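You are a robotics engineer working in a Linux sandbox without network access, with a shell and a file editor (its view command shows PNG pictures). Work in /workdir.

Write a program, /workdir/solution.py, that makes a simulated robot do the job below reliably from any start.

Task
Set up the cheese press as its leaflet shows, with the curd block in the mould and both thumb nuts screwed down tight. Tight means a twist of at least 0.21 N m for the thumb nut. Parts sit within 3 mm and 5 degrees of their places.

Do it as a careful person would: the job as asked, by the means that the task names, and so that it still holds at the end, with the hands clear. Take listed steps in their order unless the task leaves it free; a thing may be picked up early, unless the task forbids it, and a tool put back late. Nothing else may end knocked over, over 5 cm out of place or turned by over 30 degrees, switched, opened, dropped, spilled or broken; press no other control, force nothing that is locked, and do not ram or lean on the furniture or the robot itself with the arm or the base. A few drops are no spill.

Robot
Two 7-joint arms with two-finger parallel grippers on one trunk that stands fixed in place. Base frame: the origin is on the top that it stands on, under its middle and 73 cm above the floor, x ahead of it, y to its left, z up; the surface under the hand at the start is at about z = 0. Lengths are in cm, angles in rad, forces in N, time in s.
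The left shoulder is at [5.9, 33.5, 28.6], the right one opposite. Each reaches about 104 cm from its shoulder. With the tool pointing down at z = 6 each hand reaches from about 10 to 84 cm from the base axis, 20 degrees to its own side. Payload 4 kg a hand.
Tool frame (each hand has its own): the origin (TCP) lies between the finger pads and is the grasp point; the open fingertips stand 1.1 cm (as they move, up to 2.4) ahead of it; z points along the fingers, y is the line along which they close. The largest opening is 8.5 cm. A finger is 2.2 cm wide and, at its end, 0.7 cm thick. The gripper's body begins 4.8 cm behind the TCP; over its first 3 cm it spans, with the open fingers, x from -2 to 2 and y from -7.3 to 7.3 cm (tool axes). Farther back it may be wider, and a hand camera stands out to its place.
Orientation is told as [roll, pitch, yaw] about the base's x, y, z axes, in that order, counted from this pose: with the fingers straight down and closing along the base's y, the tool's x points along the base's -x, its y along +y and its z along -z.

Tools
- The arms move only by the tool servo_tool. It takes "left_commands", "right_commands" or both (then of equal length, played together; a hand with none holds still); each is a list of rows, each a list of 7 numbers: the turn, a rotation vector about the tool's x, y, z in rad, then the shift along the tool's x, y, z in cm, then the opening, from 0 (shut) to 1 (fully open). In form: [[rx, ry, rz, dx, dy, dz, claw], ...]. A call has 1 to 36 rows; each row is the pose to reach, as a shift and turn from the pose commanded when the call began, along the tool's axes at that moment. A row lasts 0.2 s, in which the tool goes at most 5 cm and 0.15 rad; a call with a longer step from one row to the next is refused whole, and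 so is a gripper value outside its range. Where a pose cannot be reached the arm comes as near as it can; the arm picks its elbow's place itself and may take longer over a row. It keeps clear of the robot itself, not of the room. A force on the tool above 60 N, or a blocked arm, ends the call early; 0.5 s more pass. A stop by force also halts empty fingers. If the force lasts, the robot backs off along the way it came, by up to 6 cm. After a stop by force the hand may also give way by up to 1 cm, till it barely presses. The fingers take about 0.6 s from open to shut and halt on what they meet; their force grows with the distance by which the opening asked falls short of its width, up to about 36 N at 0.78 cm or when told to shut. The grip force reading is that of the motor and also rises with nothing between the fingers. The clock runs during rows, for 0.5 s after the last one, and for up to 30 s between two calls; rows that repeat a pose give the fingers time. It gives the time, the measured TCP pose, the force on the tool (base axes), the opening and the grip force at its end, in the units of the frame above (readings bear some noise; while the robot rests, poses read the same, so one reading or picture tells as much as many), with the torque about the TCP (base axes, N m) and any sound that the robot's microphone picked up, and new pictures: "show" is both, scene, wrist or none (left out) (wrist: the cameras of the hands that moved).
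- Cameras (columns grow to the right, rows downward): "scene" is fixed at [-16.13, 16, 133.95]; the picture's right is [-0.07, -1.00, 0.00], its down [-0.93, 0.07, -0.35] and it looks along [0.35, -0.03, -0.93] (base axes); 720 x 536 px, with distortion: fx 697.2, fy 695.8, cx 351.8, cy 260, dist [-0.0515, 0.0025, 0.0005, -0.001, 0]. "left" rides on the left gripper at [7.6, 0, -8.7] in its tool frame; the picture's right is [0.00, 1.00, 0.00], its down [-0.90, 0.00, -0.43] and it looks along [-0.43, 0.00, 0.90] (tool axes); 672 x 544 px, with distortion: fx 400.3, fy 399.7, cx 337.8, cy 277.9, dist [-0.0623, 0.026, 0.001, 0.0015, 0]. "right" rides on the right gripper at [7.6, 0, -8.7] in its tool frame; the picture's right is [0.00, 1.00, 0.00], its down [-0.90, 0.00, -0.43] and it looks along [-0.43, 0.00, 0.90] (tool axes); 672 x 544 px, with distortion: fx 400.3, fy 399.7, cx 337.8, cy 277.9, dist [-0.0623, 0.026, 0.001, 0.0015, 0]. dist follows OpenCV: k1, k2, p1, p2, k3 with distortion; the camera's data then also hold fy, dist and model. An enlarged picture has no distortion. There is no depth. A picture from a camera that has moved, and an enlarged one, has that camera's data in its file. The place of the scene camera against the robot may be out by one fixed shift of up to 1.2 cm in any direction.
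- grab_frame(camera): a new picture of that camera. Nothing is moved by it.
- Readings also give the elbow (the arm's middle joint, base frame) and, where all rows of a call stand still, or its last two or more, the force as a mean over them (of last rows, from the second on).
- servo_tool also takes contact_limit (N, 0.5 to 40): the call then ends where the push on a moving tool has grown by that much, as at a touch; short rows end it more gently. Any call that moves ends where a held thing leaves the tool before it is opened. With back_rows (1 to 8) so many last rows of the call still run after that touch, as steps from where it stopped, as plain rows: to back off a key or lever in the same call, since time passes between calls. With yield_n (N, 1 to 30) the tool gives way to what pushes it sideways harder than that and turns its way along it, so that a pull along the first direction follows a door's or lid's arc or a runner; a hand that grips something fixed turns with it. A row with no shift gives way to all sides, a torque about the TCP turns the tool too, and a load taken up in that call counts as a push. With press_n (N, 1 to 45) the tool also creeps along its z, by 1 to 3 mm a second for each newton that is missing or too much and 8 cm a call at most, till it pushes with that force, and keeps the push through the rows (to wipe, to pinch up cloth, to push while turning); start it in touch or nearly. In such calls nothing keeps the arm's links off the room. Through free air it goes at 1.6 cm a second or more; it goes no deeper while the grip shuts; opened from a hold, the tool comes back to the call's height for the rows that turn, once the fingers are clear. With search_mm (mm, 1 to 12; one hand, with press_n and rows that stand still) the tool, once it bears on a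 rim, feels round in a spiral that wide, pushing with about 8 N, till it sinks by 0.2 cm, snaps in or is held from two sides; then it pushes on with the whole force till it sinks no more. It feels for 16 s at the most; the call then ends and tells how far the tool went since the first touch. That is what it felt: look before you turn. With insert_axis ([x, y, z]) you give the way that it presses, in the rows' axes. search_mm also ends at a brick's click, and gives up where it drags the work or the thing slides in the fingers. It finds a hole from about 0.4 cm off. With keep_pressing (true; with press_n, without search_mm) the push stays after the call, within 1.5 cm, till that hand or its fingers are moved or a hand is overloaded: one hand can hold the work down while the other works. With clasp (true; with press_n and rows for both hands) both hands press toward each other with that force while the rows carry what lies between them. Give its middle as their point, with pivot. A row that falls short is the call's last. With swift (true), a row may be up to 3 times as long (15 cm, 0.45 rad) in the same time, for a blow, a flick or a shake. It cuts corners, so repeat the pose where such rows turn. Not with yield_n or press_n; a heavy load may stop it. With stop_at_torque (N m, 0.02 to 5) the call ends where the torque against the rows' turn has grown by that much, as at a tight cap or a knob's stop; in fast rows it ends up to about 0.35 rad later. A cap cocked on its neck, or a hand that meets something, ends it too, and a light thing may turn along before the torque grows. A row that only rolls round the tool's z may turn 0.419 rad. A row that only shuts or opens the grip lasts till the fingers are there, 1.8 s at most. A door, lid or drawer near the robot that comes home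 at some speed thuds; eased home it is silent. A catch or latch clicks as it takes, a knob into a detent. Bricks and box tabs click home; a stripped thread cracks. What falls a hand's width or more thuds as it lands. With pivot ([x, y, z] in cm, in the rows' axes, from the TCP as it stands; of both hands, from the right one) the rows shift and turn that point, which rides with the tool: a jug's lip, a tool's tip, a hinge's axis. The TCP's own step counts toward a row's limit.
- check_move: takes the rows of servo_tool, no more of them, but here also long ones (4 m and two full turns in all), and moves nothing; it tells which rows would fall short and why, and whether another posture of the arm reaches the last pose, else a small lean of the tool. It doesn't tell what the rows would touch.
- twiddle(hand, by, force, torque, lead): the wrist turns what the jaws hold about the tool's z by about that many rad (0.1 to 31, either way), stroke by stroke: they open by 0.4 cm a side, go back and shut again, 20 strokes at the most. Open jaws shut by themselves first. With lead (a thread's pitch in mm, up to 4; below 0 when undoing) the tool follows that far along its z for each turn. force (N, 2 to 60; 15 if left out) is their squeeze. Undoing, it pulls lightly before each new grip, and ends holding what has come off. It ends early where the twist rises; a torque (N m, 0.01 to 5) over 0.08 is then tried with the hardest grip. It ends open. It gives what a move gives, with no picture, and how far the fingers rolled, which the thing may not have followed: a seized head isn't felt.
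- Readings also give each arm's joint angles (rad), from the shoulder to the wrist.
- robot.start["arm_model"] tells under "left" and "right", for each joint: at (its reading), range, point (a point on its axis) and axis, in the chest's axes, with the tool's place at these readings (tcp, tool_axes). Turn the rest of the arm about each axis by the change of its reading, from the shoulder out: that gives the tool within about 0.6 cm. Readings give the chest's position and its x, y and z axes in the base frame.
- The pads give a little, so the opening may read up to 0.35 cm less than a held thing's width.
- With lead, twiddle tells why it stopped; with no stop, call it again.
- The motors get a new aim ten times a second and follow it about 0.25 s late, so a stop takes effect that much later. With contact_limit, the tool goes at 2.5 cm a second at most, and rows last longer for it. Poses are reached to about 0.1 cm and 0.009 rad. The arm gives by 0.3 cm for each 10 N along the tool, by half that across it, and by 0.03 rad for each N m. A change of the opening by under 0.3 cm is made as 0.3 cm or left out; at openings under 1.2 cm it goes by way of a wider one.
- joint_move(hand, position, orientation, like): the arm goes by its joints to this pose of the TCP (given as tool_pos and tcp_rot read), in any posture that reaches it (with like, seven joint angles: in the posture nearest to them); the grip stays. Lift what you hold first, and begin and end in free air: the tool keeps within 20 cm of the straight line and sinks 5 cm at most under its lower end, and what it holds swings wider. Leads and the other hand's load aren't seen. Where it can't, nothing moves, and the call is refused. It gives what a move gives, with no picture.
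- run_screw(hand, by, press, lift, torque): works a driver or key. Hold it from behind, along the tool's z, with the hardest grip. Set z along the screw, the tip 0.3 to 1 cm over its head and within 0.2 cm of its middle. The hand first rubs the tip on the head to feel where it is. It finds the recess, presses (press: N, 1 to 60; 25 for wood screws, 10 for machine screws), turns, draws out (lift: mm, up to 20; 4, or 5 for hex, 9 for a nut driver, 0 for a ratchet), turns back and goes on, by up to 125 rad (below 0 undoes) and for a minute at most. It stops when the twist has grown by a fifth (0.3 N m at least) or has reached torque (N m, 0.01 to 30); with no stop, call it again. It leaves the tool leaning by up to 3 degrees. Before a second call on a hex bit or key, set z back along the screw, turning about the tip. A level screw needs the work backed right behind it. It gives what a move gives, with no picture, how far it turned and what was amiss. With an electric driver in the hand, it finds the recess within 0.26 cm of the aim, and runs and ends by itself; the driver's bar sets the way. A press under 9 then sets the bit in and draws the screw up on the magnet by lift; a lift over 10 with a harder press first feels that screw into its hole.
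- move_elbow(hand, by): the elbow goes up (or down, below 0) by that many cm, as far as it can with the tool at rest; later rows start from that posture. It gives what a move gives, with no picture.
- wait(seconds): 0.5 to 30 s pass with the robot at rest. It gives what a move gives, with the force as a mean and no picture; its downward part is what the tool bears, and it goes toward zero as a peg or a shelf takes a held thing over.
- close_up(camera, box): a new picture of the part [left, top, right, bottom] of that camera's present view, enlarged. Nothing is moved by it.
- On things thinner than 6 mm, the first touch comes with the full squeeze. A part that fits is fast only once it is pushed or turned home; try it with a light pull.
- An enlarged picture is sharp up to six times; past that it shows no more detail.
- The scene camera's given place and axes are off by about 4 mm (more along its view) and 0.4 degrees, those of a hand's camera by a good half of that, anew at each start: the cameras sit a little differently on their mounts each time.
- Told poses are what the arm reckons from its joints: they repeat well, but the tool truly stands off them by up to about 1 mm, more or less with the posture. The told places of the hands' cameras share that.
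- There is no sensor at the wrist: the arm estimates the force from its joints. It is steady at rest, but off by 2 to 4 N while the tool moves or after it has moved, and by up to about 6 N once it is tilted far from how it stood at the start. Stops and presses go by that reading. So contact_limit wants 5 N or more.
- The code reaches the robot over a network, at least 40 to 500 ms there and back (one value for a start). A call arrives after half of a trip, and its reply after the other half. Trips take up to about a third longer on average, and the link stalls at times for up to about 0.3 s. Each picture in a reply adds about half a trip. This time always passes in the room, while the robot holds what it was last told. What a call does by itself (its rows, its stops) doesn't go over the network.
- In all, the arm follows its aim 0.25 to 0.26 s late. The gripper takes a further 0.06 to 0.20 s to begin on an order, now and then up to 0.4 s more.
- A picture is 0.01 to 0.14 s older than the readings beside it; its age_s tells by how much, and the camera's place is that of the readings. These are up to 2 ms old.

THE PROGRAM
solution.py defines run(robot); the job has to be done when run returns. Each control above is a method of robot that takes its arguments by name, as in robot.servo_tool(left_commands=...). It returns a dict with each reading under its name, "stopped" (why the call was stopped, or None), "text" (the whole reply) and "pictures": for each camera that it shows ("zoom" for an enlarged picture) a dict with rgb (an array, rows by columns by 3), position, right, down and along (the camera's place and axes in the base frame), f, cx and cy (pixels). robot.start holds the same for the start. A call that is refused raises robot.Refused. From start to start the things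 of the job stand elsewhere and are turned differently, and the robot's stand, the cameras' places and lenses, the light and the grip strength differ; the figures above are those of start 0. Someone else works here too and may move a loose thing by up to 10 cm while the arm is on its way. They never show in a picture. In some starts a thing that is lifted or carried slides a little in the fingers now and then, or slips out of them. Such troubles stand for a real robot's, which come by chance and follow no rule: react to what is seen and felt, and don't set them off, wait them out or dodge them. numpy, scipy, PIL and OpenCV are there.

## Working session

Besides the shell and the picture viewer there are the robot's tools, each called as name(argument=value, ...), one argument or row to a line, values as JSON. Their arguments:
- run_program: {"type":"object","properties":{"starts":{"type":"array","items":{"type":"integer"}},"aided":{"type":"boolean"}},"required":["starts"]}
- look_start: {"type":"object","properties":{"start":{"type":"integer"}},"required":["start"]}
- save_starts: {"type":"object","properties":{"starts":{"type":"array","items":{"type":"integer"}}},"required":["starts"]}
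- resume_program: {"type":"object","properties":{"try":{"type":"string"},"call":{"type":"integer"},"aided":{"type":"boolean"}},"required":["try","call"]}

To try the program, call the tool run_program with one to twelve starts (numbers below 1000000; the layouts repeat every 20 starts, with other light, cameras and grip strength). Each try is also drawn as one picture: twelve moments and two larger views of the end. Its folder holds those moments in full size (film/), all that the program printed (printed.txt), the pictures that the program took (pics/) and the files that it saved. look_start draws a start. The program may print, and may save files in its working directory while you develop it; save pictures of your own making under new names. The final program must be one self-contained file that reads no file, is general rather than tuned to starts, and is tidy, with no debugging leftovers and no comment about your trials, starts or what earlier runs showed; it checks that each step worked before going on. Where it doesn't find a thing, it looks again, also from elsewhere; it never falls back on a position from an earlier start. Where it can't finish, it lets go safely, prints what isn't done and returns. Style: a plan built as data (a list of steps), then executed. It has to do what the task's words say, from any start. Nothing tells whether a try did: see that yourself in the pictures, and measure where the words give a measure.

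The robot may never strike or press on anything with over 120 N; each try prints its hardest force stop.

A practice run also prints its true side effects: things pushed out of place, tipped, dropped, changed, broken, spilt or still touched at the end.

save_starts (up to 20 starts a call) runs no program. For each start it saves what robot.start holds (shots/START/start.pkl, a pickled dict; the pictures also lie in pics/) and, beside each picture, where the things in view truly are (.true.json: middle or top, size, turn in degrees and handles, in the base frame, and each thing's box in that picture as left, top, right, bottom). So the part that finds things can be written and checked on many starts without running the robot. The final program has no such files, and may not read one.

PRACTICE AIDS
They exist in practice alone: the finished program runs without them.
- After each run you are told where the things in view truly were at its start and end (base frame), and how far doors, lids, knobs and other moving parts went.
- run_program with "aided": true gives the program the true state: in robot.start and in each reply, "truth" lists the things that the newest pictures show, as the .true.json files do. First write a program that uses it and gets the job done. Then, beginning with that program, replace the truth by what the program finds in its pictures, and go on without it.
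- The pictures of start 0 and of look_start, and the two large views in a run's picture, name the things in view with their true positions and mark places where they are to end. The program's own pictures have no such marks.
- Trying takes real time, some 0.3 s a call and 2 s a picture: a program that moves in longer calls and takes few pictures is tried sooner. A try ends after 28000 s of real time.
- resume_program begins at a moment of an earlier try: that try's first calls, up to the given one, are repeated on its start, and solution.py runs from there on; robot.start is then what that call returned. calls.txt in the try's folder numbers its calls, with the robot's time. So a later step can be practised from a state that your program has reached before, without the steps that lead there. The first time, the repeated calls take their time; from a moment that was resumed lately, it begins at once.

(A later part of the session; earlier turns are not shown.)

```bash
cd /workdir && cat src/g_plan.py src/h_scene.py
```

```text
# ------------------------------------------------------------------------------------------------------ choosing grasps

@dataclass(frozen=True)
class Grip:
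    """How a kind of part is held: the fingertips stand at tip_height on it and stay above its ledge.

    room and release are added to the opening for taking and letting go; offset is from the part's axis.
    The jaws close by each of the squeezes in turn until the grip is firm enough.
    """
    width: float
    tip_height: float
    ledge: float = 0.0
    room: float = 1.7
    release: float = 1.0
    offset: float = 0.0
    squeezes: tuple = (MAX_OPENING,)


GRIPS = {
    DISH: Grip(0.3, 0.7, ledge=0.4, room=2.0, offset=4.72),
    STAND: Grip(7.3, 1.3, ledge=1.1, room=1.2, release=0.7),
    MOULD: Grip(6.2, 3.6),
    CURD: Grip(5.2, 2.9, squeezes=(0.25, 0.3, 0.35, 0.4, 0.45)),
    LID: Grip(2.0, 1.5, ledge=0.8),
    BLOCK: Grip(3.8, 2.0),
    BAR: Grip(3.2, 0.25),
    COLLAR: Grip(2.4, 0.2),
    NUT: Grip(3.2, 0.4),
}
LEANS = (0, 0.25, -0.25, 0.45, -0.45, 0.62, -0.62)
TIPPING_LEANS = (0.95, -0.95, 1.57, -1.57, 2.19, -2.19, 2.52, -2.52, 3.14)
HOVER, RUN_UP = 9.0, 0.7
TO_CAMERA = unit(vec(7.6, 0, -8.7))


def grasp_pose(kind, lean, side=1):
    """The tool's pose in a part's frame, leaning about the line along which the fingers close."""
    grip = GRIPS[kind]
    rot = turn(UP * (0 if kind.round else np.pi / 2)) @ TOOL_DOWN @ turn(vec(0, lean, 0))
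    if abs(np.cos(lean)) < 0.1:
        return Pose(UP * kind.height / 2, rot).backed(fingertip(grip.width) - min(kind.radius - 0.4, 1.5))
    to_corner = np.clip(1.4 * rot[2, 0], -0.7, 0.7) * np.sign(rot[2, 2])
    height = max(grip.tip_height, grip.ledge + 0.2 + (1.12 - abs(to_corner)) * abs(rot[2, 0]))
    touch = vec(0, side * grip.offset, height if abs(lean) < np.pi / 2 else kind.height - height)
    return Pose(touch - rot @ vec(to_corner, 0, fingertip(grip.width)), rot)


def grasps(kind, leans):
    """The ways to hold a part, as cost, grip and grasp. One that lies on its side may also be held by its ends."""
    grip = GRIPS[kind]
    for lean, side in product(leans or LEANS + TIPPING_LEANS * kind.rolls, (1, -1) if grip.offset else (1,)):
        yield 0.8 * abs(np.sin(lean)), grip, grasp_pose(kind, lean, side)
    for roll in (np.pi / 2, -np.pi / 2) * (kind.rolls and not leans):
        grasp = Pose(UP * kind.height / 2, turn(vec(roll, 0, 0)))
        yield 1.5, replace(grip, width=kind.height), grasp.backed(fingertip(kind.height) - 0.6 * kind.radius)


def same_poses(kind, pose, either_way_up=False):
    """The poses in which a part looks the same."""
    if kind.round:
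        heading = np.arctan2(pose.axis[1], pose.axis[0]) if pose.tilt > 0.05 else 0.0
        pose = Pose(pose.pos, turn(turn_between(UP, pose.axis)) @ turn(UP * heading))
    poses = [pose @ level((0, 0, 0), spin) for spin in np.arange(0, 6.2, np.pi / 12 if kind.round else np.pi)]
    return poses + [spun @ Pose(UP * kind.height, turn(vec(0, np.pi, 0))) for spun in poses if either_way_up]


def same_pose_near(kind, pose, like):
    return min(same_poses(kind, pose, kind.reversible), key=like.angle_to)


@lru_cache(maxsize=None)
def hand_shape(opening):
    fingers = finger_solids(opening)
    skins = [solid.skin(0.8 if solid in fingers[:4] else 2.0) for solid in fingers + WRIST]
    return fingers + WRIST, np.vstack(skins)


class Room:
    """The things that a hand has to keep clear of. The soft ones may be brushed if need be."""

    def __init__(self, hard, soft, rods):
        self.hard, self.soft, self.rods, self.rod_skin = hard, soft, rods, rods.skin(0.7)

    def gaps(self, tool, opening, load=None):
        """The distance from the hand, with the points of its load, to each hard thing and to the soft ones."""
        solids, skin = hand_shape(round(opening, 1))
        points = tool.out(skin if load is None else np.vstack([skin, load]))
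        near = [body for body in self.hard if body.distance(tool.pos - np.outer((0, 12, 24), tool.axis)).min() < 16]
        to_rods = min(self.rods.distance(points).min(), Body(solids, tool).distance(self.rod_skin).min())
        return vec(to_rods, *(body.distance(points).min() for body in near)), self.soft.distance(points).min()

    def crowding(self, tool, opening):
        hard, soft = self.gaps(tool, opening)
        if hard.min() < 0.03:
            return np.inf
        return (np.maximum(1.3 - hard, 0) ** 2).sum() + 0.4 * max(1.5 - soft, 0)

    def crowding_up_to(self, tool, above, opening):
        return max(self.crowding(way, opening) for way in (above, above.shifted((tool.pos - above.pos) / 2)))


@dataclass
class Transfer:
    """An arm, its grip and grasp of a part, and the part's poses before and after."""
    cost: float
    arm: Arm = None
    grip: Grip = None
    grasp: Pose = None
    start: Pose = None
    target: Pose = None


def easiest(arm, grasp, poses, openings, room, shunned=(), placing=True):
    """Of a part's poses, each given with a cost, the one that is cheapest for an arm with a grasp; and its cost.

    The hand should be upright and unstrained, with its camera looking down. A part is always brought in
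    from straight above, but it may be drawn out along the tool where there is no room above it.
    """
    options = []
    for pose, cost in poses:
        tool = pose @ grasp
        if tool.axis[2] < -0.5:
            ways = [tool, tool.backed(HOVER), tool.shifted(UP * (HOVER + 5 * placing))]
            strain = max(arm.strain(way) for way in ways)
            if strain < 1:
                cost += 1.5 * strain ** 2 + 0.4 * (np.pi - tool.tilt) + 0.15 * abs(arm.posture(tool)[0][6]) / np.pi
                cost += (1.5 + placing) * max(0, 0.7 - tool.rot[2] @ TO_CAMERA)
                cost += 0.004 * norm(tool.pos - arm.pose.pos) + 0.03 * tool.angle_to(arm.pose)
                cost += sum(side == arm.side and tool.near(failed, 3, 0.3) for side, failed in shunned)
                options.append((cost, pose, ways))
    best = np.inf, None
    for cost, pose, (tool, backed, above) in sorted(options, key=lambda option: option[0]):
        if cost < best[0]:
            cost += max(room.crowding(tool, opening) for opening in openings)
        if cost < best[0]:
            upward = room.crowding_up_to(tool, above, max(openings))
            cost += 0.3 * max(room.crowding(backed, max(openings)), upward if placing else min(upward, 10))
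        best = min(best, (cost, pose), key=lambda option: option[0])
    return best


def planner(arms, kind, targets, room, shunned=(), leans=None):
    """A function that gives the easiest transfer of a part from a pose to one of the targets, which have costs."""
    holds = list(product(grasps(kind, leans), arms))
    ends = [(end, cost) for target, cost in targets for end in same_poses(kind, target)]

    @lru_cache(maxsize=None)
    def landing(index):
        (_, grip, grasp), arm = holds[index]
        return easiest(arm, grasp, ends, (grip.width, grip.width + grip.release), room, shunned)

    def plan(pose):
        best, starts = Transfer(np.inf), [(start, 0) for start in same_poses(kind, pose, kind.reversible)]
        for index, ((cost, grip, grasp), arm) in enumerate(holds):
            if cost < best.cost:
                openings = grip.width, grip.width + grip.room
                effort, start = easiest(arm, grasp, starts, openings, room, shunned, placing=False)
                cost += effort
            if cost < best.cost:
                effort, target = landing(index)
                if cost + effort < best.cost:
                    best = Transfer(cost + effort, arm, grip, grasp, start, target)
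        return best

    return plan


def pushers(body, way):
    """Poses of a shut hand that stands low behind a body, ready to push it that way; each with a cost."""
    skin, heading = body.skin(0.3), np.arctan2(way[1], way[0])
    foot = level((*skin.mean(0)[:2], skin[:, 2].min()), heading)
    for quarter, lean, offset in product(range(4), LEANS, (0, 0.5, -0.5)):
        rot = tool_rotation(heading + quarter * np.pi / 2) @ turn(vec(0, lean, 0))
        tool = Pose(foot.out(vec(0, offset, 0.35 + 1.12 * abs(np.sin(lean)))), rot).backed(fingertip(0))
        while body.distance(tool.out(hand_shape(0)[1])).min() < RUN_UP:
            tool = tool.shifted(-0.2 * unit(way))
        yield tool, 2 * abs(lean) + abs(offset)


def plan_push(arms, kind, pose, ways, room, shunned):
    """An arm, its pose behind a part and its stroke, to push the part along one of the ways to a place for a grip."""
    def effort(way):
        end = pose.shifted(way)
        return planner(arms, kind, [(end, 0.1 * norm(way))], room)(end).cost

    def passes(arm, tool, stroke):
        return all(arm.strain(place) < 1 and np.isfinite(room.crowding(place, 0))
                   for place in (tool.shifted(share * stroke) for share in np.linspace(0, 1, 8)))

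    options = []
    for way, arm in product(ways, arms):
        stroke = way + RUN_UP * unit(way)
        tools = [(tool, cost) for tool, cost in pushers(kind.at(pose), way) if passes(arm, tool, stroke)]
        cost, tool = easiest(arm, Pose(np.zeros(3)), tools, [0], room, shunned, placing=False)
        if tool:
            options.append((0.3 * cost + effort(way), arm, tool, stroke))
    cost, *best = min(options, key=lambda option: option[0], default=[np.inf])
    if np.isinf(cost):
        raise Trouble(f"no hand can get at the {kind.name} where it lies")
    return best


# ---------------------------------------------------------------------------------------------- keeping track of things

SETTLED = (0.3, 0.3, 0.01, 1e-3, 1e-3, 3e-4)


@dataclass(frozen=True)
class Seat:
    """Where a part belongs, from the base's origin.

    Its underside ends at height, first meets the guide at mouth, and is let go drop above its end.
    It may be set off the guide's middle by play. A part that would hide the press is held aside for the look.
    """
    height: float
    mouth: float
    guide: Kind = BASE
    play: float = 0.0
    y: float = 0.0
    drop: float = 0.05
    aside: float = 0.0


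@dataclass(eq=False)
class Part:
    """One thing, the views that show it where it lies now, and its seat once it is there."""
    kind: Kind
    pose: Pose
    views: list = field(default_factory=list)
    seat: Seat = None

    @property
    def body(self):
        return self.kind.at(self.pose)

    @property
    def middle(self):
        return self.kind.middle(self.pose)


def around(point, reach):
    return point[:2] - reach, point[:2] + reach


def find_bench(views):
    """The bench and the pose of the base on it; also takes each camera's colour cast from the board."""
    for spot in islice(likely_spots(BOARD, views, [], WORKSPACE, lambda points: 0), 1):
        bench = Bench(sight(BOARD, spot.at_height(0), views, [], reach=2).body)
        top = bench.board.skin(2)
        top = top[top[:, 2] > 0.7 * BOARD_TOP]
        for eye in {view.eye for view in views}:
            tints = np.vstack([view.tints(top[view.sees(top)]) for view in views if view.eye is eye]) + eye.cast
            blue = tints[tints[:, 1] > tints[:, 0] + 0.3]
            if len(blue) > 10:
                eye.cast = (np.median(blue, 0) - BOARD.tint) * (1, 1, 0)
        base = bench.search(BASE, views, bench.screens)
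        if base:
            return bench, base.body.pose
    return None


class Scene:
    """The bench, the base and the other parts, as last seen."""

    def __init__(self, bench, base_pose):
        self.bench, self.base = bench, Part(BASE, base_pose)
        self.parts, self.rests = [self.base], []
        self.move_base(base_pose)

    def add(self, part):
        self.parts.append(part)
        if part.kind is BAR and part.pose.pos[2] > BOARD_TOP + REST_HEIGHT / 2:
            self.rests.append(Body(BAR_RESTS, part.pose))

    def loose(self, kind):
        return next(part for part in self.parts if part.kind is kind and not part.seat)

    def seated(self, seat):
        return next(part for part in self.parts if part.seat is seat)

    def guide(self, seat):
        return next(part for part in self.parts if part.kind is seat.guide)

    def bodies(self, but=None):
        return [*self.bench.screens, *(part.body for part in self.parts if part is not but)]

    def room(self, but=None):
        bench, parts = self.bench, [part.body for part in self.parts if part not in (but, self.base)]
        return Room([TABLE, bench.board, bench.slab, *bench.screens, *self.rests, *parts], bench.clutter,
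                    Body(BASE.solids[5:], self.base.pose))

    def home(self, seat):
        """The pose of a part in its seat: on the base's axis, as far as its guide leaves it free."""
        pose = self.base.pose @ level((0, seat.y, seat.height))
        astray = (self.guide(seat).pose.pos - self.base.pose.pos) * (1, 1, 0)
        return pose.shifted(unit(astray) * max(norm(astray) - seat.play, 0))

    def free_spots(self, part, count):
        """Places on the board with much room round them, near the part."""
        board = self.bench.board
        spots = board.pose.out(np.array(list(product(range(-12, 9, 2), range(-28, 29, 2), [BOARD_TOP]))))
        covered = spots[:, None] + part.kind.at(level((0, 0, 0), board.pose.yaw)).skin(part.kind.radius / 4)
        gaps = np.min([body.distance(covered).min(1) for body in self.bodies(but=part) + self.rests], 0)
        merits = np.minimum(gaps, 11) - 0.05 * norm(spots - part.middle)
        merits[(gaps < 1.5) | (inset(board, covered).min(1) < 1.5)] = -np.inf
        while count and np.isfinite(merits.max()):
            best, count = spots[merits.argmax()], count - 1
            merits[norm(spots - best) < 10] = -np.inf
            yield level(best, board.pose.yaw)

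    def free_ways(self, part):
        """Straight ways along which a part can be pushed, on what it lies on, without more than grazing anything."""
        skin, floor = part.body.skin(0.4), self.bench.floor
        skin = skin[skin[:, 2] > skin[:, 2].min() + 0.3]
        others = [*self.bodies(but=part), *self.rests, self.bench.board]
        frame, count = (self.base.pose, 8) if part.kind.round else (level((0, 0, 0), part.pose.yaw), 4)
        for heading in compass(count):
            for length in (2, 4, 6, 9, 12, 15):
                way = length * frame.rot @ heading
                gap = min(body.distance(skin + way).min() for body in others)
                if gap < -0.2 * min(length, 6) or floor(part.middle + way) != floor(part.middle):
                    break
                yield way

    def move_base(self, pose):
        pose = level((*pose.pos[:2], BOARD_TOP), pose.yaw)
        for part in self.parts:
            if part.seat:
                part.pose = pose @ self.base.pose.inverse() @ part.pose
        self.base.pose, self.bench.slab = pose, Body(BASE.solids[:5], pose)

    def fit_base(self, pose, views, leeway):
        """The best of several fits of the base, begun round about a pose."""
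        change = pose @ self.base.pose.inverse()
        others = [part.body.at(change @ part.pose) if part.seat else part.body for part in self.parts[1:]]
        return max((fit(BASE.at(pose.shifted(by)), views, others + self.bench.screens, leeway, 0.45)
                    for by in [0 * UP, *(0.2 * way for way in compass(4))]), key=lambda seen: seen.score)

    def find_base(self, views):
        """Find the base, with all that sits on it, at or near its last place."""
        last = self.base.pose
        seen = self.fit_base(last, views, FLAT)
        spots = likely_spots(BASE, views, self.bench.screens, around(last.pos, 26), lambda points: BOARD_TOP)
        for spot in islice(spots, 3 * (seen.score < SURE)):
            rough = fit(BASE.at(same_pose_near(BASE, spot.at_height(last.pos[2]), last)), views, [], FLAT, 1.5)
            if rough.body.pose.near(last, 15, 1):
                seen = max(seen, self.fit_base(rough.body.pose, views, FLAT), key=lambda seen: seen.score)
        if seen.score < CLEAR:
            raise Trouble("the base was not found again")
        self.move_base(seen.body.pose)
        self.base.views = views

    def follow_press(self, view, seat):
        """Measure the base again, and the end of the rod if the seat is on one."""
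        seen = self.fit_base(self.base.pose, [view], SETTLED)
        if seen.score < CONVINCING or not seen.body.pose.near(self.base.pose, 0.5, 0.1):
            raise Trouble("the base is not where it was")
        self.move_base(seen.body.pose)
        if seat.y:
            top = self.base.pose @ level((0, seat.y, ROD_TOP))
            seen = fit(Body(ROD_END, top), [view], self.bodies(but=self.base), SETTLED, 0.15)
            if seen.score > CLEAR and seen.body.pose.near(top, 0.15, 0.1):
                self.move_base(self.base.pose.shifted(seen.body.pose.pos - top.pos))

    def follow_guide(self, view, seat):
        """Measure again the part that guides another into the seat, since that may have pushed it."""
        if seat.guide is not BASE:
            self.follow_seated(self.guide(seat), view)

    def follow_seated(self, part, view):
        """Measure a part in the press again; tells whether the view bears it out."""
        seen = sight(part.kind.shaded, part.pose, [view], self.bodies(but=part), SETTLED, 0.3)
        if seen.score > CONVINCING:
            part.pose = seen.body.pose
        return seen.score > CONVINCING

    def follow_on_press(self, part, seat, views):
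        """Look for a part in its seat, or caught on its way there; tells whether it was found."""
        kind, home, others = part.kind.shaded, self.home(seat), self.bodies(but=part)
        seated = sight(kind, home, views, others, SETTLED, 0.3)
        caught = max((sight(kind, home.shifted(UP * rise), views, others, FREE)
                      for rise in np.arange(0.4, seat.mouth - seat.height + 1, 0.6)), key=lambda seen: seen.score)
        if seated.score > max(CLEAR, caught.score - 0.1) and seated.body.pose.near(home, 0.35, 0.1):
            part.pose, part.seat = seated.body.pose, seat
        elif caught.score > CLEAR:
            part.pose, part.views = caught.body.pose, views
        return max(seated.score, caught.score) > CLEAR

    def follow(self, part, views, reach=14):
        """Find a loose part in new views, where it was or near by; tells whether it was found.

        The bar is always sought afresh: it fits its old pose fairly well even when it has moved lengthwise.
        """
        kind, others = part.kind, self.bodies(but=part)
        seen = fit(part.body, views, others, FLAT, 0.7)
        if seen.score < SURE or norm(seen.body.pose.pos - part.pose.pos) > 0.4 or kind is BAR:
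            seen = sight(kind.shaded, part.pose, views, others)
            moved = self.bench.search(kind, views, others, around(part.middle, reach))
            seen = moved if moved and moved.evidence > seen.evidence else seen
        if seen.score < CONVINCING:
            return False
        middle = kind.middle(seen.body.pose)
        part.views = part.views * bool(norm(middle - part.middle) < 0.7) + views
        kept = sight(kind.shaded, seen.body.pose, best_views(part.views, middle, others) or views, others)
        anew = self.bench.identify(kind, level(middle, seen.body.pose.yaw), part.views, others)
        as_good = anew.score > CONVINCING and anew.evidence > kept.evidence - 0.07 * kept.extent
        part.pose = (anew if as_good else kept).body.pose
        return True

    def refresh(self, view, but):
        """Follow the loose parts that the view should show in full but does not."""
        for part in self.parts:
            if not part.seat and part not in (but, self.base):
                others = self.bodies(but=part)
                in_full_view = view.sees(part.body.skin(1.0), others).all()
                if in_full_view and fit(part.body, [view], others, FLAT, 0.5).score < CLEAR:
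                    self.follow(part, [view])
```

```bash
cd /workdir && cat src/i_job.py src/j_run.py
```

```text
# -------------------------------------------------------------------------------------------------------------- the job

TRIES = 12
TOUCH = 6.0
TIGHT, NIP = 0.22, 0.45
FIRM = 3.5
NUT_NEARLY_DOWN = 16.36
HELD = (0.05, 0.1, 0.15, 1e-4, 1e-4, 0.005)
FEELERS = [vec(x, y, 0) for x, y in ((0, 0), (0.15, 0), (-0.15, 0), (0, 0.15), (0, -0.15), (0.33, 0), (-0.33, 0))]
LOOKOUTS = (
    {"left": (high_pose(33, 54, -90), high_pose(33, 34, -90)),
     "right": (high_pose(33, -28, 90), high_pose(33, -8, 90))},
    {"left": (high_pose(48, 40, 180), high_pose(45, 20, 90)),
     "right": (high_pose(48, -15, 180), high_pose(45, -5, -90))},
)


def poses_over(arm, point):
    """Poses from which a hand's camera sees a point from three sides."""
    away = unit((point - arm.shoulder) * (1, 1, 0))
    for yaw in np.radians((-90, 170, 70)) * arm.handed:
        rot = tool_rotation(yaw)
        upright = Pose(vec(*point[:2], 27) + 2 * rot[:, 0], rot)
        yield upright if arm.strain(upright) < 1 else Pose(upright.pos - 9 * away, turn(0.3 * np.cross(away, UP)) @ rot)


class Job:
    """The actions that the steps of the plan name. One arm works while the other stands aside."""

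    def __init__(self, robot):
        self.link = Link(robot)
        self.arms = [Arm(self.link, side) for side in PARKED]
        self.arm, self.scene, self.shunned = self.arms[0], None, []
        self.part = self.load = self.grip = self.in_hand = self.taken_from = None

    # -- moving and looking

    def travel(self, goal):
        """Take the working hand to a pose, as low as the things on the way allow, and round the trunk if need be."""
        arm = self.arm
        here, room = arm.pose, self.scene.room(but=self.load)
        load = self.load.kind.at(self.in_hand).skin(0.8) if self.load else None

        def gap(way):
            gaps = [room.gaps(pose, max(arm.opening, arm.width), load) for pose in way]
            return min(min(hard.min(), soft + 1.5) for hard, soft in gaps)

        def cost(corners):
            first, last = corners[0], corners[-1]
            across = [first, *arm.route(first, corners[1:], 2.0)]
            slopes = arm.route(here, [first], 2.0) + arm.route(last, [goal], 2.0)
            strain = max(map(arm.strain, across))
            return (0.01 * (first.pos[2] + last.pos[2]) + 0.2 * len(corners) + 2 * max(0, 2.3 - gap(across))
                    + 4 * max(0, 0.5 - gap(slopes)) + 2 * max(0, strain - 0.9) + 10 * max(0, strain - 1.1))

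        ways = [[arm.raised(here, height), arm.raised(goal, height)]
                for height in np.arange(min(here.pos[2], goal.pos[2]), HIGH + 2.5, 2.5)]
        if any(arm.off_trunk(end) is not end for end in (here, goal)):
            ways += [[first, arm.off_trunk(first), arm.off_trunk(last), last] for first, last in ways]
        arm.go(*([] if here.near(goal, 1.0, 0.1) else min(ways, key=cost)), goal)
        arm.settle(goal)

    def park(self):
        arm, goal = self.arm, self.arm.parked
        if not arm.pose.near(goal, 2, 0.2):
            if self.scene:
                self.travel(goal)
            else:
                arm.go(arm.raised(arm.pose, HIGH), goal)
        if abs(arm.read("joint angles")[2]) > 0.6:
            arm.unfold(goal)

    def work_with(self, arm):
        """Move the other arm out of the way; also straighten an elbow that has wandered."""
        if arm is not self.arm or abs(arm.read("joint angles")[2]) > 0.9:
            self.park()
        self.arm = arm

    def look_from(self, lookouts):
        views = []
        for arm in self.arms:
            for pose in lookouts[arm.side]:
                self.work_with(arm)
                arm.go(arm.raised(arm.pose, HIGH), pose)
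                views.append(arm.look())
        return views

    def look_over(self, arm, point):
        self.work_with(arm)
        room, views = self.scene.room(), []
        for pose in poses_over(arm, point):
            if arm.strain(pose) < 1.2 and room.gaps(pose, arm.opening)[0].min() > 2:
                self.travel(pose)
                views.append(arm.look())
        return views

    def find(self, kind, views, but=None):
        """The pose of a part in the views; while they do not show it, more are taken and added to them."""
        lookouts = list(LOOKOUTS)
        while True:
            found = self.scene.bench.search(kind, views, self.scene.bodies(but))
            if found:
                return found.body.pose
            if not lookouts:
                raise Trouble(f"the {kind.name} was not found")
            views += self.look_from(lookouts.pop(0))

    def find_again(self, part, seat):
        """Look for a part on the press, then round its last place, then everywhere."""
        scene = self.scene
        if scene.follow_on_press(part, seat, scene.base.views):
            return
        arm = min(self.arms, key=lambda arm: abs(norm(part.middle - arm.shoulder) - 48) - 8 * (arm is self.arm))
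        views = scene.base.views + self.look_over(arm, part.middle)
        if not scene.follow(part, views, reach=22):
            views += self.look_from(LOOKOUTS[0])
            part.pose, part.views = self.find(part.kind, views, but=part), views

    # -- handling one part

    def choose(self, part, seat):
        """The first of the fewest transfers that bring a part into its seat, and whether it is the only one.

        On the way the part may be set down at free spots: as it lies now, on its side, and upright.
        """
        scene, kind, room = self.scene, part.kind, self.scene.room(but=part)
        targets = [(scene.home(seat).shifted(UP * seat.drop), 0)]
        for axes in ([], [UP], compass(8) * kind.rolls, [part.pose.axis]):
            plan = planner(self.arms, kind, targets, room, self.shunned)
            stages = [scene.bench.resting(kind, spot, axis) for axis, spot in product(axes, scene.free_spots(part, 4))]
            targets = targets + [(stage, cost) for stage in stages if np.isfinite(cost := plan(stage).cost)]
            transfer = planner(self.arms, kind, targets, room, self.shunned)(part.pose)
            if transfer.arm:
                break
        return transfer, not axes

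    def push_clear(self, part):
        """Push a part that no hand can grip where it lies to where one can."""
        scene, kind = self.scene, part.kind
        arm, tool, stroke = plan_push(self.arms, kind, part.pose, scene.free_ways(part), scene.room(but=part),
                                      self.shunned)
        self.shunned.append((arm.side, tool))
        self.work_with(arm)
        arm.opening = 0
        self.travel(tool.backed(HOVER))
        self.reach_down(tool, kind)
        arm.feel(tool.shifted(stroke), 0.45, 2 * TOUCH)
        part.pose, part.views = part.pose.shifted(arm.pose.pos - tool.pos - RUN_UP * unit(stroke)), []
        arm.go(arm.pose.shifted(-RUN_UP * unit(stroke)).backed(HOVER), step=1.0)
        if not scene.follow(part, self.look_over(arm, part.middle)):
            raise Trouble(f"the {kind.name} was lost from sight")

    def reach_down(self, tool, kind):
        """Bring the fingers down beside a part, the last stretch by feel."""
        self.arm.go(tool.backed(kind.height + 1))
        self.arm.feel(tool, 0.25, TOUCH + 2)
        if not self.arm.pose.near(tool, 0.3, 0.05):
            raise Trouble(f"the fingers met something on their way to the {kind.name}")
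        self.arm.settle(tool)

    def holds(self):
        width = self.grip.width
        return max(0.5 * width, width - 0.45) < self.arm.width < width + 0.3 and self.arm.read("grasp_force") > 1.5

    def close_on(self, grip):
        for squeeze in grip.squeezes:
            self.arm.set_opening(grip.width - squeeze)
            if self.arm.read("grasp_force") > FIRM:
                return
            self.arm.set_opening(grip.width + 0.4)

    def take(self, part, transfer):
        """Grip a part and lift it. Gives False if it no longer lies as the transfer was planned."""
        arm, kind, grip = transfer.arm, part.kind, transfer.grip
        self.work_with(arm)
        arm.opening = min(grip.width + grip.room, MAX_OPENING)
        self.shunned.append((arm.side, transfer.start @ transfer.grasp))
        self.travel((transfer.start @ transfer.grasp).backed(HOVER))
        view = arm.look()
        if not self.scene.follow(part, [view]):
            raise Trouble(f"the {kind.name} is not where it was")
        self.scene.refresh(view, but=part)
        start = same_pose_near(kind, part.pose, transfer.start)
        tool = start @ transfer.grasp
        if not start.near(transfer.start, 1.0, 0.2) or np.isinf(self.scene.room(but=part).crowding(tool, arm.opening)):
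            self.shunned.pop()
            return False
        self.reach_down(tool, kind)
        seen = fit(part.body, [arm.look()], self.scene.bodies(but=part), FLAT, 0.5)
        shift = kind.middle(seen.body.pose) - part.middle
        if seen.score < CONVINCING or norm(shift) > 0.5:
            raise Trouble(f"the {kind.name} is not between the fingers")
        self.close_on(grip)
        shift = shift * (seen.score > CLEAR) + tool.pos - arm.pose.pos
        self.in_hand = transfer.grasp.inverse().shifted(shift @ tool.rot * (1, 0, 1))
        self.load, self.grip, self.taken_from, part.views = part, grip, start, []
        if not self.holds():
            raise Trouble(f"the {kind.name} was not gripped well")
        free_above = np.isfinite(self.scene.room(but=part).crowding_up_to(tool, tool.shifted(UP * HOVER), arm.width))
        arm.go(tool.shifted(UP * 3) if free_above else tool.backed(HOVER), step=1.0)
        self.shunned.pop()
        return True

    def heading(self):
        """A level frame at the tool, with y the way the fingers close."""
        tool = self.arm.pose
        return level(tool.pos, np.arctan2(-tool.rot[0, 1], tool.rot[1, 1]))

    def watch_load(self):
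        """Take a picture and measure in it how far the load has slid down in the hand."""
        part, view, tool = self.load, self.arm.look(), self.arm.pose
        held, others = tool @ self.in_hand, self.scene.bodies(but=part)
        fits = [fit(part.kind.at(held.shifted(-UP * slide)), [view], others, HELD, 0.35, self.heading())
                for slide in (0, 0.5, 1)]
        seen = fits[np.argmax([seen.score for seen in fits] - vec(0, 0.06, 0.12))]
        if not self.holds() or seen.score < CONVINCING:
            raise Trouble(f"the {part.kind.name} has slipped")
        slide = held.pos[2] - seen.body.pose.pos[2]
        part.pose = held.shifted(-UP * slide * (slide > 0.2))
        self.in_hand = tool.inverse() @ part.pose
        return view

    def tool_for(self, target):
        return target @ self.in_hand.inverse()

    def lower(self, target, entry):
        """Lower the load gently from a height over its target; gives how far it stayed above it."""
        tool = self.tool_for(target)
        if self.arm.strain(tool) > 1.2 or self.scene.room(but=self.load).gaps(tool, self.arm.width)[0].min() < -0.15:
            raise Trouble(f"the {self.load.kind.name} sits badly in the hand")
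        self.arm.go(tool.shifted(UP * entry), step=1.0)
        self.arm.settle(tool.shifted(UP * entry))
        self.arm.feel(tool, 0.1, TOUCH)
        return self.arm.pose.pos[2] - tool.pos[2]

    def let_go(self):
        arm, part = self.arm, self.load
        part.pose, self.load = arm.pose @ self.in_hand, None
        arm.set_opening(self.grip.width + self.grip.release)
        arm.go(arm.pose.backed(HOVER), step=1.5)

    def put_down(self, target):
        self.travel(self.tool_for(target).shifted(UP * 3))
        self.watch_load()
        self.lower(target.shifted(UP * 0.03), 1.3)
        self.let_go()

    def insert(self, seat, like):
        """Line the load up with its guide by sight and lower it; where it catches, feel round."""
        scene, part, entry = self.scene, self.load, seat.mouth - seat.height - seat.drop

        def target():
            return same_pose_near(part.kind, scene.home(seat), like).shifted(UP * seat.drop)

        for feeler in FEELERS:
            over = self.tool_for(target()).shifted(UP * (entry + 4))
            sides = [over.shifted(side * over.rot[:, 1]) for side in (seat.aside, -seat.aside)]
            self.travel(min(sides, key=self.arm.strain))
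            view = self.watch_load()
            scene.follow_press(view, seat)
            if feeler.any():
                scene.follow_guide(view, seat)
            aim = target().shifted(self.heading().rot @ feeler)
            if self.lower(aim, entry + 1) < min(entry / 2, 0.5):
                return self.let_go()
            self.arm.go(self.tool_for(aim).shifted(UP * (entry + 4)), step=0.5)
        raise Trouble(f"the {part.kind.name} does not go in")

    def confirm(self, part, seat):
        """Check by sight that a part sits in its seat."""
        scene, view = self.scene, self.arm.look()
        part.pose = scene.home(seat)
        scene.follow_press(view, seat)
        scene.follow_guide(view, seat)
        part.pose = home = scene.home(seat)
        if not scene.follow_seated(part, view) or not part.pose.near(home, 0.35, 0.1):
            raise Trouble(f"the {part.kind.name} is not in its place")
        part.seat = seat

    def free_hand(self):
        """Set down whatever is held, by feel, since it may sit anyhow in the fingers; and back away."""
        arm, part = self.arm, self.load
        if part and self.holds():
            room, grip, held = self.scene.room(but=part), self.grip, arm.pose @ self.in_hand
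            places = [(pose, 0) for spot in self.scene.free_spots(part, 3) for axis in (UP, held.axis)
                      for pose in same_poses(part.kind, self.scene.bench.resting(part.kind, spot, axis))]
            _, target = easiest(arm, self.in_hand.inverse(), places, [grip.width + grip.release], room)
            tool = self.tool_for(target or self.taken_from)
            self.travel(tool.shifted(UP * 3.5))
            arm.feel(tool, 0.1, TOUCH)
            self.let_go()
        elif part:
            part.pose, self.load = self.scene.bench.resting(part.kind, level((arm.pose @ self.in_hand).pos), UP), None
            arm.set_opening(arm.width + 1.5)
        arm.move(arm.pose.backed(5), step=1.0)

    # -- the nuts

    def reach_nut(self, nut):
        """Bring open jaws round a nut on its rod, in line with the rod."""
        scene, grip = self.scene, GRIPS[NUT]
        transfer = planner(self.arms, NUT, [(nut.pose, 0)], scene.room(but=nut), leans=[0])(nut.pose)
        if not transfer.arm:
            raise Trouble("no hand can turn the thumb nut")
        self.work_with(transfer.arm)
        self.arm.opening = grip.width + grip.room
        self.travel((transfer.start @ transfer.grasp).backed(5))
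        view = self.arm.look()
        scene.follow_press(view, nut.seat)
        guess = scene.home(nut.seat).at_height(nut.pose.pos[2])
        seen = fit(NUT.at(guess), [view], scene.bodies(but=nut), (0.02, 0.02, 0.5, 1e-3, 1e-3, 1e-3), 0.7)
        if seen.score < CONVINCING:
            raise Trouble("the thumb nut is not on its rod")
        nut.pose = guess if seen.body.pose.near(guess, 0.35, 1) else guess.at_height(seen.body.pose.pos[2])
        tool = Pose(nut.pose.pos, transfer.start.rot) @ transfer.grasp
        self.arm.go(tool.backed(2))
        self.arm.feel(tool, 0.2, TOUCH + 2)
        self.arm.settle(tool)

    def twist(self, nut, angle, torque, squeeze):
        """Screw a nut down by an angle or until the twist has risen to a torque; tells whether it has."""
        reply = self.link.call("twiddle", hand=self.arm.side, by=float(angle), force=squeeze, torque=torque,
                               lead=10 * PITCH)
        self.arm.opening = self.arm.width
        nut.pose = nut.pose.shifted(-UP * PITCH * abs(reply["fingers rolled"]) / (2 * np.pi))
        return "torque" in (reply["stopped"] or "")

    def travel_left(self, nut):
        """The angle by which a nut has still to turn before it comes near the collar."""
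        return (nut.pose.pos[2] - self.scene.base.pose.pos[2] - NUT_NEARLY_DOWN) / PITCH * 2 * np.pi

    def leave_nut(self):
        self.arm.go(self.arm.pose.backed(5), step=1.0)

    # -- the steps

    def survey(self, kinds):
        for arm in self.arms:
            arm.go(arm.raised(arm.pose, HIGH))
            arm.unfold(arm.parked)
        views = []
        for lookouts in LOOKOUTS:
            views += self.look_from(lookouts)
            found = find_bench(views)
            if found:
                break
        else:
            raise Trouble("the base of the press was not found")
        self.scene = scene = Scene(*found)
        for arm in self.arms[::-1]:
            views += self.look_over(arm, scene.base.pose.pos)
            scene.move_base(calibrate(scene.base.body, [view for view in views if view.eye is arm.eye], arm.eye).pose)
        for kind in kinds:
            scene.add(Part(kind, self.find(kind, views), list(views)))

    def stack(self, kind, seat):
        """Bring a part into its seat, by way of a free spot where one grasp cannot do it."""
        if self.part:
            self.find_again(self.part, seat)
        self.part = part = self.part or self.scene.loose(kind)
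        for _ in range(TRIES):
            if part.seat:
                self.part = None
                return
            transfer, direct = self.choose(part, seat)
            if not transfer.arm:
                self.push_clear(part)
            elif not self.take(part, transfer):
                continue
            elif direct:
                self.insert(seat, transfer.target)
                self.confirm(part, seat)
            else:
                self.put_down(transfer.target)
        raise Trouble(f"the {kind.name} could not be brought to its place")

    def run_down(self, seat):
        """Screw a nut down until it is just short of the collar, so that the bar stays level."""
        nut = self.scene.seated(seat)
        for _ in range(TRIES):
            self.reach_nut(nut)
            down = self.travel_left(nut) < 1 or self.twist(nut, min(self.travel_left(nut), 13), TIGHT, squeeze=15)
            self.leave_nut()
            if down:
                return
        raise Trouble("the thumb nut does not run down its rod")

    def tighten(self, seat):
        """Turn a nut until it has felt tight twice running, and give it a last nip."""
        nut, felt = self.scene.seated(seat), 0
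        self.reach_nut(nut)
        for _ in range(TRIES):
            felt = felt + 1 if self.twist(nut, np.pi, TIGHT, squeeze=60) else 0
            if felt == 2:
                if self.travel_left(nut) > 3 * np.pi:
                    raise Trouble("the thumb nut binds before it is down")
                self.twist(nut, np.pi, NIP, squeeze=60)
                return self.leave_nut()
        raise Trouble("the thumb nut does not come tight")

    def stand_clear(self):
        self.park()

    def recover(self):
        """After a trouble: empty the hand, and look again for the base."""
        self.free_hand()
        if self.scene:
            self.scene.find_base(self.look_over(self.arm, self.scene.base.pose.pos))

    def perform(self, step):
        for attempt in range(TRIES):
            try:
                if attempt:
                    self.recover()
                return step.action(self, *step.arguments)
            except Trouble as trouble:
                print(f"{step.name}: {trouble}")
        raise Trouble(f"{TRIES} tries failed")

    def give_up(self):
        for action in (self.free_hand, self.park):
            try:
                action()
            except Exception as trouble:
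                print(f"While standing clear: {trouble}")


# ------------------------------------------------------------------------------------------------------------- the plan

@dataclass(frozen=True)
class Step:
    name: str
    action: object
    arguments: tuple = ()


NUT_SEATS = [Seat(17.05, ROD_TOP, y=y) for y in RODS]

PLAN = [
    Step("find the parts", Job.survey, ((BAR, DISH, STAND, MOULD, LID, NUT, NUT, CURD, BLOCK, COLLAR, COLLAR),)),
    Step("whey dish between the pins of the base", Job.stack, (DISH, Seat(SLAB_TOP, 3.8))),
    Step("draining stand into the dish", Job.stack, (STAND, Seat(3.4, 4.8, DISH, play=0.1))),
    Step("mould into the stand", Job.stack, (MOULD, Seat(3.9, 5.8, STAND, play=0.1))),
    Step("curd block into the mould", Job.stack, (CURD, Seat(3.9, 9.5, MOULD, drop=3.0))),
    Step("lid onto the curd", Job.stack, (LID, Seat(7.9, 9.5, MOULD, play=0.15))),
    Step("pressing block over the lid's knob", Job.stack, (BLOCK, Seat(9.5, 10.7, LID, play=0.15))),
    Step("cross bar over the rods", Job.stack, (BAR, Seat(13.5, ROD_TOP, aside=5))),
    *(Step("collar onto a rod", Job.stack, (COLLAR, Seat(15.1, ROD_TOP, y=y, drop=0.2))) for y in RODS),
    *(Step("thumb nut onto a rod", Job.stack, (NUT, seat)) for seat in NUT_SEATS),
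    *(Step("run a thumb nut down", Job.run_down, (seat,)) for seat in NUT_SEATS),
    *(Step("tighten a thumb nut", Job.tighten, (seat,)) for seat in NUT_SEATS[::-1]),
    *(Step("make sure that a thumb nut is still tight", Job.tighten, (seat,)) for seat in NUT_SEATS[::-1]),
    Step("take the hands clear", Job.stand_clear),
]


def run(robot):
    job = Job(robot)
    for number, step in enumerate(PLAN):
        try:
            job.perform(step)
        except Exception as trouble:
            job.give_up()
            print(f"Stopped: {trouble}. Not done: {'; '.join(left.name for left in PLAN[number:])}.")
            return
    print("The cheese press is set up and both thumb nuts are tight.")
```

```bash
cd /workdir && cat dev/sub.py dev/t_len.py dev/t_follow.py dev/mkresume.py dev/lg.sh && cat dev/t_slide.py
```

```text
def sub(f,a,b):
    f='/workdir/src/'+f; s=open(f).read(); assert s.count(a)==1,(f,s.count(a),a); open(f,'w').write(s.replace(a,b))
def between(f,a,b,new):
    f='/workdir/src/'+f; s=open(f).read(); i=s.index(a); j=s.index(b,i) if b else len(s); open(f,'w').write(s[:i]+new+s[j:])
"""the bar followed from a pose that is off lengthwise"""
import sys; sys.path.insert(0,'/workdir/dev')
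from ev import *
E=events('052_start314'); groups=[]
for e in E:
    if e.by=='look_over':
        if groups and e.call-groups[-1][-1].call<=4: groups[-1].append(e)
        else: groups.append([e])
rng=np.random.default_rng(0)
for g in groups[1:40:3]:
    e=g[-1]; bar=[p for p in e.parts if p.kind is S.BAR][0]; t=e.true(S.BAR,bar.middle)
    if not t: continue
    out=[]
    for off in (0,1.2,-2.4,5,-9):
        bar.pose=S.level((t['centre'][0],t['centre'][1]+off,1.0)); bar.views=[]
        ok=e.scene.follow(bar,[x.view for x in g]); out.append(f'{ok:d} {np.round(bar.middle-t["centre"],1)} t{np.degrees(bar.pose.tilt):.0f}')
    print(e.call,len(g),' | '.join(out),flush=True)
"""follow() at the first close look of every part, from the survey's views: error against the truth"""
import sys; sys.path.insert(0,'/workdir/dev')
from sv import *
import time
for run in sorted(r for a in sys.argv[1:] for r in glob.glob(f'/workdir/runs/{a}*')):
    V,first=survey_views(run); E=events(run); done=set(); out=[]; t0=time.time()
    for e,nxt in zip(E,E[1:]):
        if e.by!='take' or e.load: continue
        ahead=e.tool.pos+e.tool.axis*S.HOVER
        i=min((i for i,p in enumerate(e.parts) if i and not p.seat),key=lambda i:S.norm(e.parts[i].middle-ahead))
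        if i in done: continue
        done.add(i); part=e.parts[i]; old=nxt.parts[i]
        if not part.pose.near(first.parts[i].pose,0.01,0.01): continue
        part.views=list(V); ok=e.scene.follow(part,[e.view]); t=e.true(part.kind,part.middle)
        if not t: continue
        f=lambda p:f"{S.norm(p.middle-t['centre']):.2f}/{np.degrees(p.pose.tilt)-t['tilt']:.0f}"
        if S.norm(part.middle-t['centre'])>0.15 or S.norm(old.middle-t['centre'])>0.15 or t['tilt']>2 or part.pose.tilt>0.04 or old.pose.tilt>0.04:
            out.append(f"{part.kind.name[:4]}(t{t['tilt']}) {f(old)}>{f(part)}"+'' *ok+' LOST'*(not ok))
    print(os.path.basename(run),' | '.join(out),f'{time.time()-t0:.0f}s',flush=True)
"""mkresume.py RUN CALL : builds solution.py that carries on from the state at the last look up to that call"""
import sys,pickle,base64,os
run,call=sys.argv[1],int(sys.argv[2])
E=[e for e in pickle.load(open(f'/workdir/runs/{run}/events.pkl','rb')) if e['call']<=call]
e=dict(E[-1]); e['truth']=None
e['eyes']={x['side']:(x['seat'],x['cast'],x['offset']) for x in E}
e['bar']=[p for x in E for p in x['parts'] if p[0]=='cross bar'][0][1]
st=pickle.load(open('/workdir/shots/19/start.pkl','rb')); e['model']={k:st[k] for k in ('arm_model','chest position')}
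open('/tmp/resume.py','w').write(f'''
import pickle,base64
_e=pickle.loads(base64.b64decode({base64.b64encode(pickle.dumps(e))!r}))
def run(robot):
    for k,v in _e['model'].items(): robot.start.setdefault(k,v)
    job=Job(robot); KN={{k.name:k for k in (BASE,*GRIPS)}}
    for a in job.arms:
        s,c,o=_e['eyes'][a.side]; a.eye=Eye(Pose(*s),c,o)
        if a.side==_e['side']: job.arm=a
    sc=job.scene=Scene(Bench(BOARD.at(Pose(*_e['board']))),Pose(*_e['parts'][0][1]))
    parts=[(Part(KN[n],Pose(*p)),s) for n,p,s in _e['parts'][1:]]
    sc.parts+=[p for p,s in parts]; sc.rests=[Body(BAR_RESTS,Pose(*_e['bar']))]
    todo=[]
    for step in PLAN[1:]:
        if step.action is Job.stack:
            k,seat=step.arguments; c=[p for p,s in parts if s and p.kind is k and not p.seat and norm(p.pose.pos-sc.home(seat).pos)<3]
            if c: c[0].seat=seat; continue
        todo.append(step)
    job.recover()
    job.part=sc.loose(todo[0].arguments[0]) if todo[0].action is Job.stack else None
    for step in todo[:{int(sys.argv[3]) if len(sys.argv)>3 else 99}]:
        try: job.perform(step)
        except Trouble as t: print('GAVE UP',t); return job.give_up()
    print('resumed part done')
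''')
os.system('/workdir/build.sh dev /tmp/resume.py')
#!/bin/sh
# lg.sh run from to : compact log
awk -v a=${2:-0} -v b=${3:-99999} '{n=substr($1,2)+0; if(n>=a&&n<=b) print}' /workdir/runs/$1/log.txt | sed -e 's/ ttilt 0//; s/ tilt 0//; s/ dyaw -\?0.0//; s/, /,/g; s/stopped in row/row/; s/the force on the tool changed by as much as was asked.* F/F/' | cut -c1-${4:-170}
"""parts dropped close to other things: is there a slide for those without a grasp?  t_slide.py n seed KIND..."""
import sys; sys.path.insert(0,'/workdir/dev')
from t_wedge import *
rng=np.random.default_rng(int(sys.argv[2]))
for name in sys.argv[3:]:
    k=getattr(S,name.split(':')[0]); att=(name+':up').split(':')[1]; n=0
    while n<int(sys.argv[1]):
        j,part,e,what,tries=sample(k,rng,att)
        if graspable(j,part): continue
        n+=1; t0=time.time(); ways=list(j.scene.free_ways(part)); rel=j.scene.base.pose.into(part.middle)[:2].round(1)
        try:
            arm,tool,way=S.plan_push(j.arms,k,part.pose,ways,j.scene.room(but=part),[]); out=f'{arm.side} lean {180-D(tool.tilt)} way {way[:2].round(1)}'
        except S.Trouble: out='NONE'
        print(name,what,rel,'yaw',D(part.pose.yaw),len(ways),'ways:',out,f'{time.time()-t0:.0f}s',flush=True)
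```

```bash
cd /workdir && cat dev/probe.py dev/ev.py; ls runs | tail -40
```

```text
# ---- development probe
import time as _time
_N={'whey dish':'whey dish','draining stand':'draining stand','mould':'cheese mould','curd block':'curd block','lid':'mould lid','pressing block':'pressing block','cross bar':'cross bar','collar':'spacer collar','thumb nut':'thumb nut','base':'cheese press base'}
_S=dict(truth=[],n=0,job=None,sights=[],seen={})
_log=open('log.txt','w')
def _p(*a):
    j=_S['job']; print(f"[{_S['n']} t{j.link.readings['time']:.0f}]",*a,file=_log,flush=True)
_r=lambda v,n=2:np.round(v,n).tolist()
_call=Link.call
def _c(self,control,**kw):
    r=_call(self,control,**kw); _S['n']+=1
    if control=='grab_frame':
        _S['truth']=r.get('truth',[]); _S['pic']=_S['n']
    if r.get('stopped'): _p('  STOP',control,r['stopped'][:90],'F',r.get(_S['job'].arm.side+'_force'))
    if 'out of reach' in r.get('text',''): _p('  REACH',[l[:200] for l in r['text'].split('\n') if 'out of reach' in l],r[_S['job'].arm.side+'_joint angles'])
    if r.get('sound') or 'sound' in r.get('text',''): _p('  SOUND',[l for l in r['text'].split('\n') if 'sound' in l])
    return r
Link.call=_c
def _err(part):
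    T=[t for t in _S['truth'] if t['name']==_N[part.kind.name] and 'tilt' in t]
    s=f"{part.kind.name} at {_r(part.middle,1)} tilt {np.degrees(part.pose.tilt):.0f}"
    if T:
        t=min(T,key=lambda t:norm(part.middle-t['centre'])); s+=f" err {_r(part.middle-t['centre'])} ttilt {t['tilt']}"
        if not part.kind.round: s+=f" dyaw {(np.degrees(part.pose.yaw)-t['yaw']-90+90)%180-90:.1f}"
    return s
_fit=fit; _sight=sight; _ev=[]
def fit(body,*a,**k):
    s=_fit(body,*a,**k); _S['sights'].append([body.pose,s,None]); return s
def sight(*a,**k):
    s=_sight(*a,**k); _S['sights'][-1][2]=s.score; return s
def _sc(n=4): return ' '.join(f"{s.score:.2f}{'' if c is None or c>s.score-.01 else '(%.2f)'%c}/{s.extent}/{norm(s.body.pose.pos-p.pos):.2f}" for p,s,c in _S['sights'][:n])+(f' +{len(_S["sights"])-n}' if len(_S['sights'])>n else '')
_look=Arm.look
def _l(self):
    import pickle
    v=_look(self); j=_S['job']; T=lambda p:(p.pos,p.rot)
    if j.scene:
        _ev.append(dict(call=_S['n'],side=self.side,tool=T(self.pose),w=self.read('grip_width'),seat=T(self.eye.seat),cast=self.eye.cast,offset=self.eye.offset,truth=_S['truth'],board=T(j.scene.bench.board.pose),
            parts=[(p.kind.name,T(p.pose),bool(p.seat)) for p in j.scene.parts],load=j.scene.parts.index(j.load) if j.load else None,in_hand=T(j.in_hand) if j.load else None,by=__import__('sys')._getframe(1).f_code.co_name))
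        pickle.dump(_ev,open('events.pkl','wb'))
    return v
Arm.look=_l
def _wrap(cls,name,after):
    f=getattr(cls,name)
    def g(self,*a,**k):
        keep=_S['sights']; _S['sights']=[]
        try: r=f(self,*a,**k)
        except Trouble as e:
            if not getattr(e,'told',0): _p('TROUBLE in',name,e,_sc()); e.told=1
            raise
        after(self,r,*a); _S['sights']=keep; return r
    setattr(cls,name,g)
_init=Job.__init__
def _i(self,robot): _S['job']=self; _init(self,robot)
Job.__init__=_i
_D=lambda x:int(round(np.degrees(x)))
def _tr(T):
    if not T.arm: return 'NOGRASP'
    a,b=T.start@T.grasp,T.target@T.grasp
    return f"{T.arm.side} cost {T.cost:.1f} yaw {_D(split_rotation(a.rot)[0])}>{_D(split_rotation(b.rot)[0])} lean {180-_D(a.tilt)}>{180-_D(b.tilt)} to {_r(T.target.pos,1)}"
_wrap(Job,'survey',lambda s,r,*a:_p('survey',[(_r(x.eye.seat.pos),_r(x.eye.cast)) for x in s.arms],'; '.join(f"{p.kind.name} {_r(p.middle,1)} t{_D(p.pose.tilt)}" for p in s.scene.parts)))
_wrap(Job,'choose',lambda s,r,part,seat:_p('CHOOSE',part.kind.name,_tr(r[0]),'direct' if r[1] else 'RELAY'))
_wrap(Job,'take',lambda s,r,part,T:_p(' take',r,'w',s.arm.read('grip_width'),s.arm.read('grasp_force'),_sc(1),'j3',s.arm.read('joint angles')[2]))
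_wrap(Job,'watch_load',lambda s,r,*a:_p('  load',_err(s.load),_sc()))
_wrap(Job,'lower',lambda s,r,*a:_p(f'  lower left {r:.2f} F',s.arm.read('force')))
_wrap(Job,'confirm',lambda s,r,part,seat:_p(' confirm',_err(part),'off',_r(part.pose.pos-s.scene.home(seat).pos)))
_wrap(Job,'reach_nut',lambda s,r,nut:_p(' reach',s.arm.side,_err(nut),_sc()))
_wrap(Job,'twist',lambda s,r,nut,ang,T:_p(f' twist {ang:.1f}',T,r,s.link.readings['fingers rolled']))
_wrap(Job,'find_again',lambda s,r,part,seat:_p(' found again',_err(part)))
_ps=plan_push
def plan_push(*a):
    t0=_time.process_time(); r=_ps(*a); _p(' PUSH',r[0].side,_r(r[1].pos),'yaw',_D(split_rotation(r[1].rot)[0]),'lean',180-_D(r[1].tilt),'way',_r(r[2]),f'{_time.process_time()-t0:.0f}s'); return r
_wrap(Job,'push_clear',lambda s,r,part:_p(' pushed',_err(part)))
_wrap(Job,'free_hand',lambda s,r:_p(' hand freed'))
_wrap(Scene,'follow',lambda s,r,part,*a:_p('  follow',r,_err(part),_sc(2)))
_wrap(Scene,'follow_press',lambda s,r,v,seat:_p('  base',_err(s.base).split('err')[-1],'%.2f'%max(x[1].score for x in _S['sights'][:5]),(_S['sights'].__delitem__(slice(5)),_sc())[1]))
_wrap(Scene,'follow_seated',lambda s,r,part,v:_p('  seated',r,_err(part),_sc()))
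PLAN=[replace(step,action=getattr(Job,step.action.__name__)) for step in PLAN]
_wrap(Scene,'find_base',lambda s,r,v:_p(' BASE again',_err(s.base),_sc(1)))
_wrap(Scene,'follow_on_press',lambda s,r,part,*a:_p(' on press',r,bool(part.seat),_err(part),_sc(3)))
import sys; sys.path.insert(0,'/workdir/dev')
from common import *
S=loadsrc('abcdefghi')
KN={k.name:k for k in (S.BASE,*S.GRIPS)}
TN={'whey dish':'whey dish','draining stand':'draining stand','mould':'cheese mould','curd block':'curd block','lid':'mould lid','pressing block':'pressing block','cross bar':'cross bar','collar':'spacer collar','thumb nut':'thumb nut','base':'cheese press base'}
class Ev:
    def __init__(s,d,f,run):
        s.__dict__.update(d); s.file=f; s.run=run; P=lambda t:S.Pose(*t)
        s.tool=P(d['tool']); s.parts=[S.Part(KN[n],P(p),[],seat or None) for n,p,seat in d['parts']]
        s.scene=S.Scene(S.Bench(S.BOARD.at(P(d['board']))),s.parts[0].pose); s.scene.parts=s.parts; s.scene.base=s.parts[0]
        if s.load is not None: s.load=s.parts[s.load]; s.in_hand=P(s.in_hand); s.load.pose=s.tool@s.in_hand
        s._v=None
    @property
    def view(s):
        if s._v is None: s._v=S.View(pic(s.file),S.Eye(S.Pose(*s.seat),s.cast,getattr(s,"offset",(0,0,0))),[S.Body(S.finger_solids(s.w),s.tool)])
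        return s._v
    def true(s,kind,near):
        T=[t for t in s.truth if t['name']==TN[kind.name] and 'tilt' in t]
        return min(T,key=lambda t:S.norm(near-t['centre'])) if T else None
def events(run):
    run=glob.glob(f'/workdir/runs/{run}*')[0] if not run.startswith('/') else run
    fs=sorted(glob.glob(run+'/pics/*_left.png')+glob.glob(run+'/pics/*_right.png'),key=lambda f:int(os.path.basename(f).split('_')[0]))
    fs=[f for f in fs if not os.path.basename(f).startswith('000')]
    E=pickle.load(open(run+'/events.pkl','rb'))
    return [Ev(d,f,os.path.basename(run)) for d,f in zip(E,fs[len(fs)-len(E):])]
044_start107
044_start108
044_start109
044_start110
044_start111
045_start101
046_start101
047_start112
047_start113
047_start114
047_start115
047_start116
047_start117
047_start118
047_start119
047_start220
047_start221
047_start222
047_start223
048_start113
048_start119
049_start112
049_start115
049_start116
049_start118
049_start119
050_start304
050_start305
050_start306
050_start307
050_start308
050_start309
050_start310
050_start311
050_start312
050_start313
050_start314
050_start315
051_start314
052_start314
```

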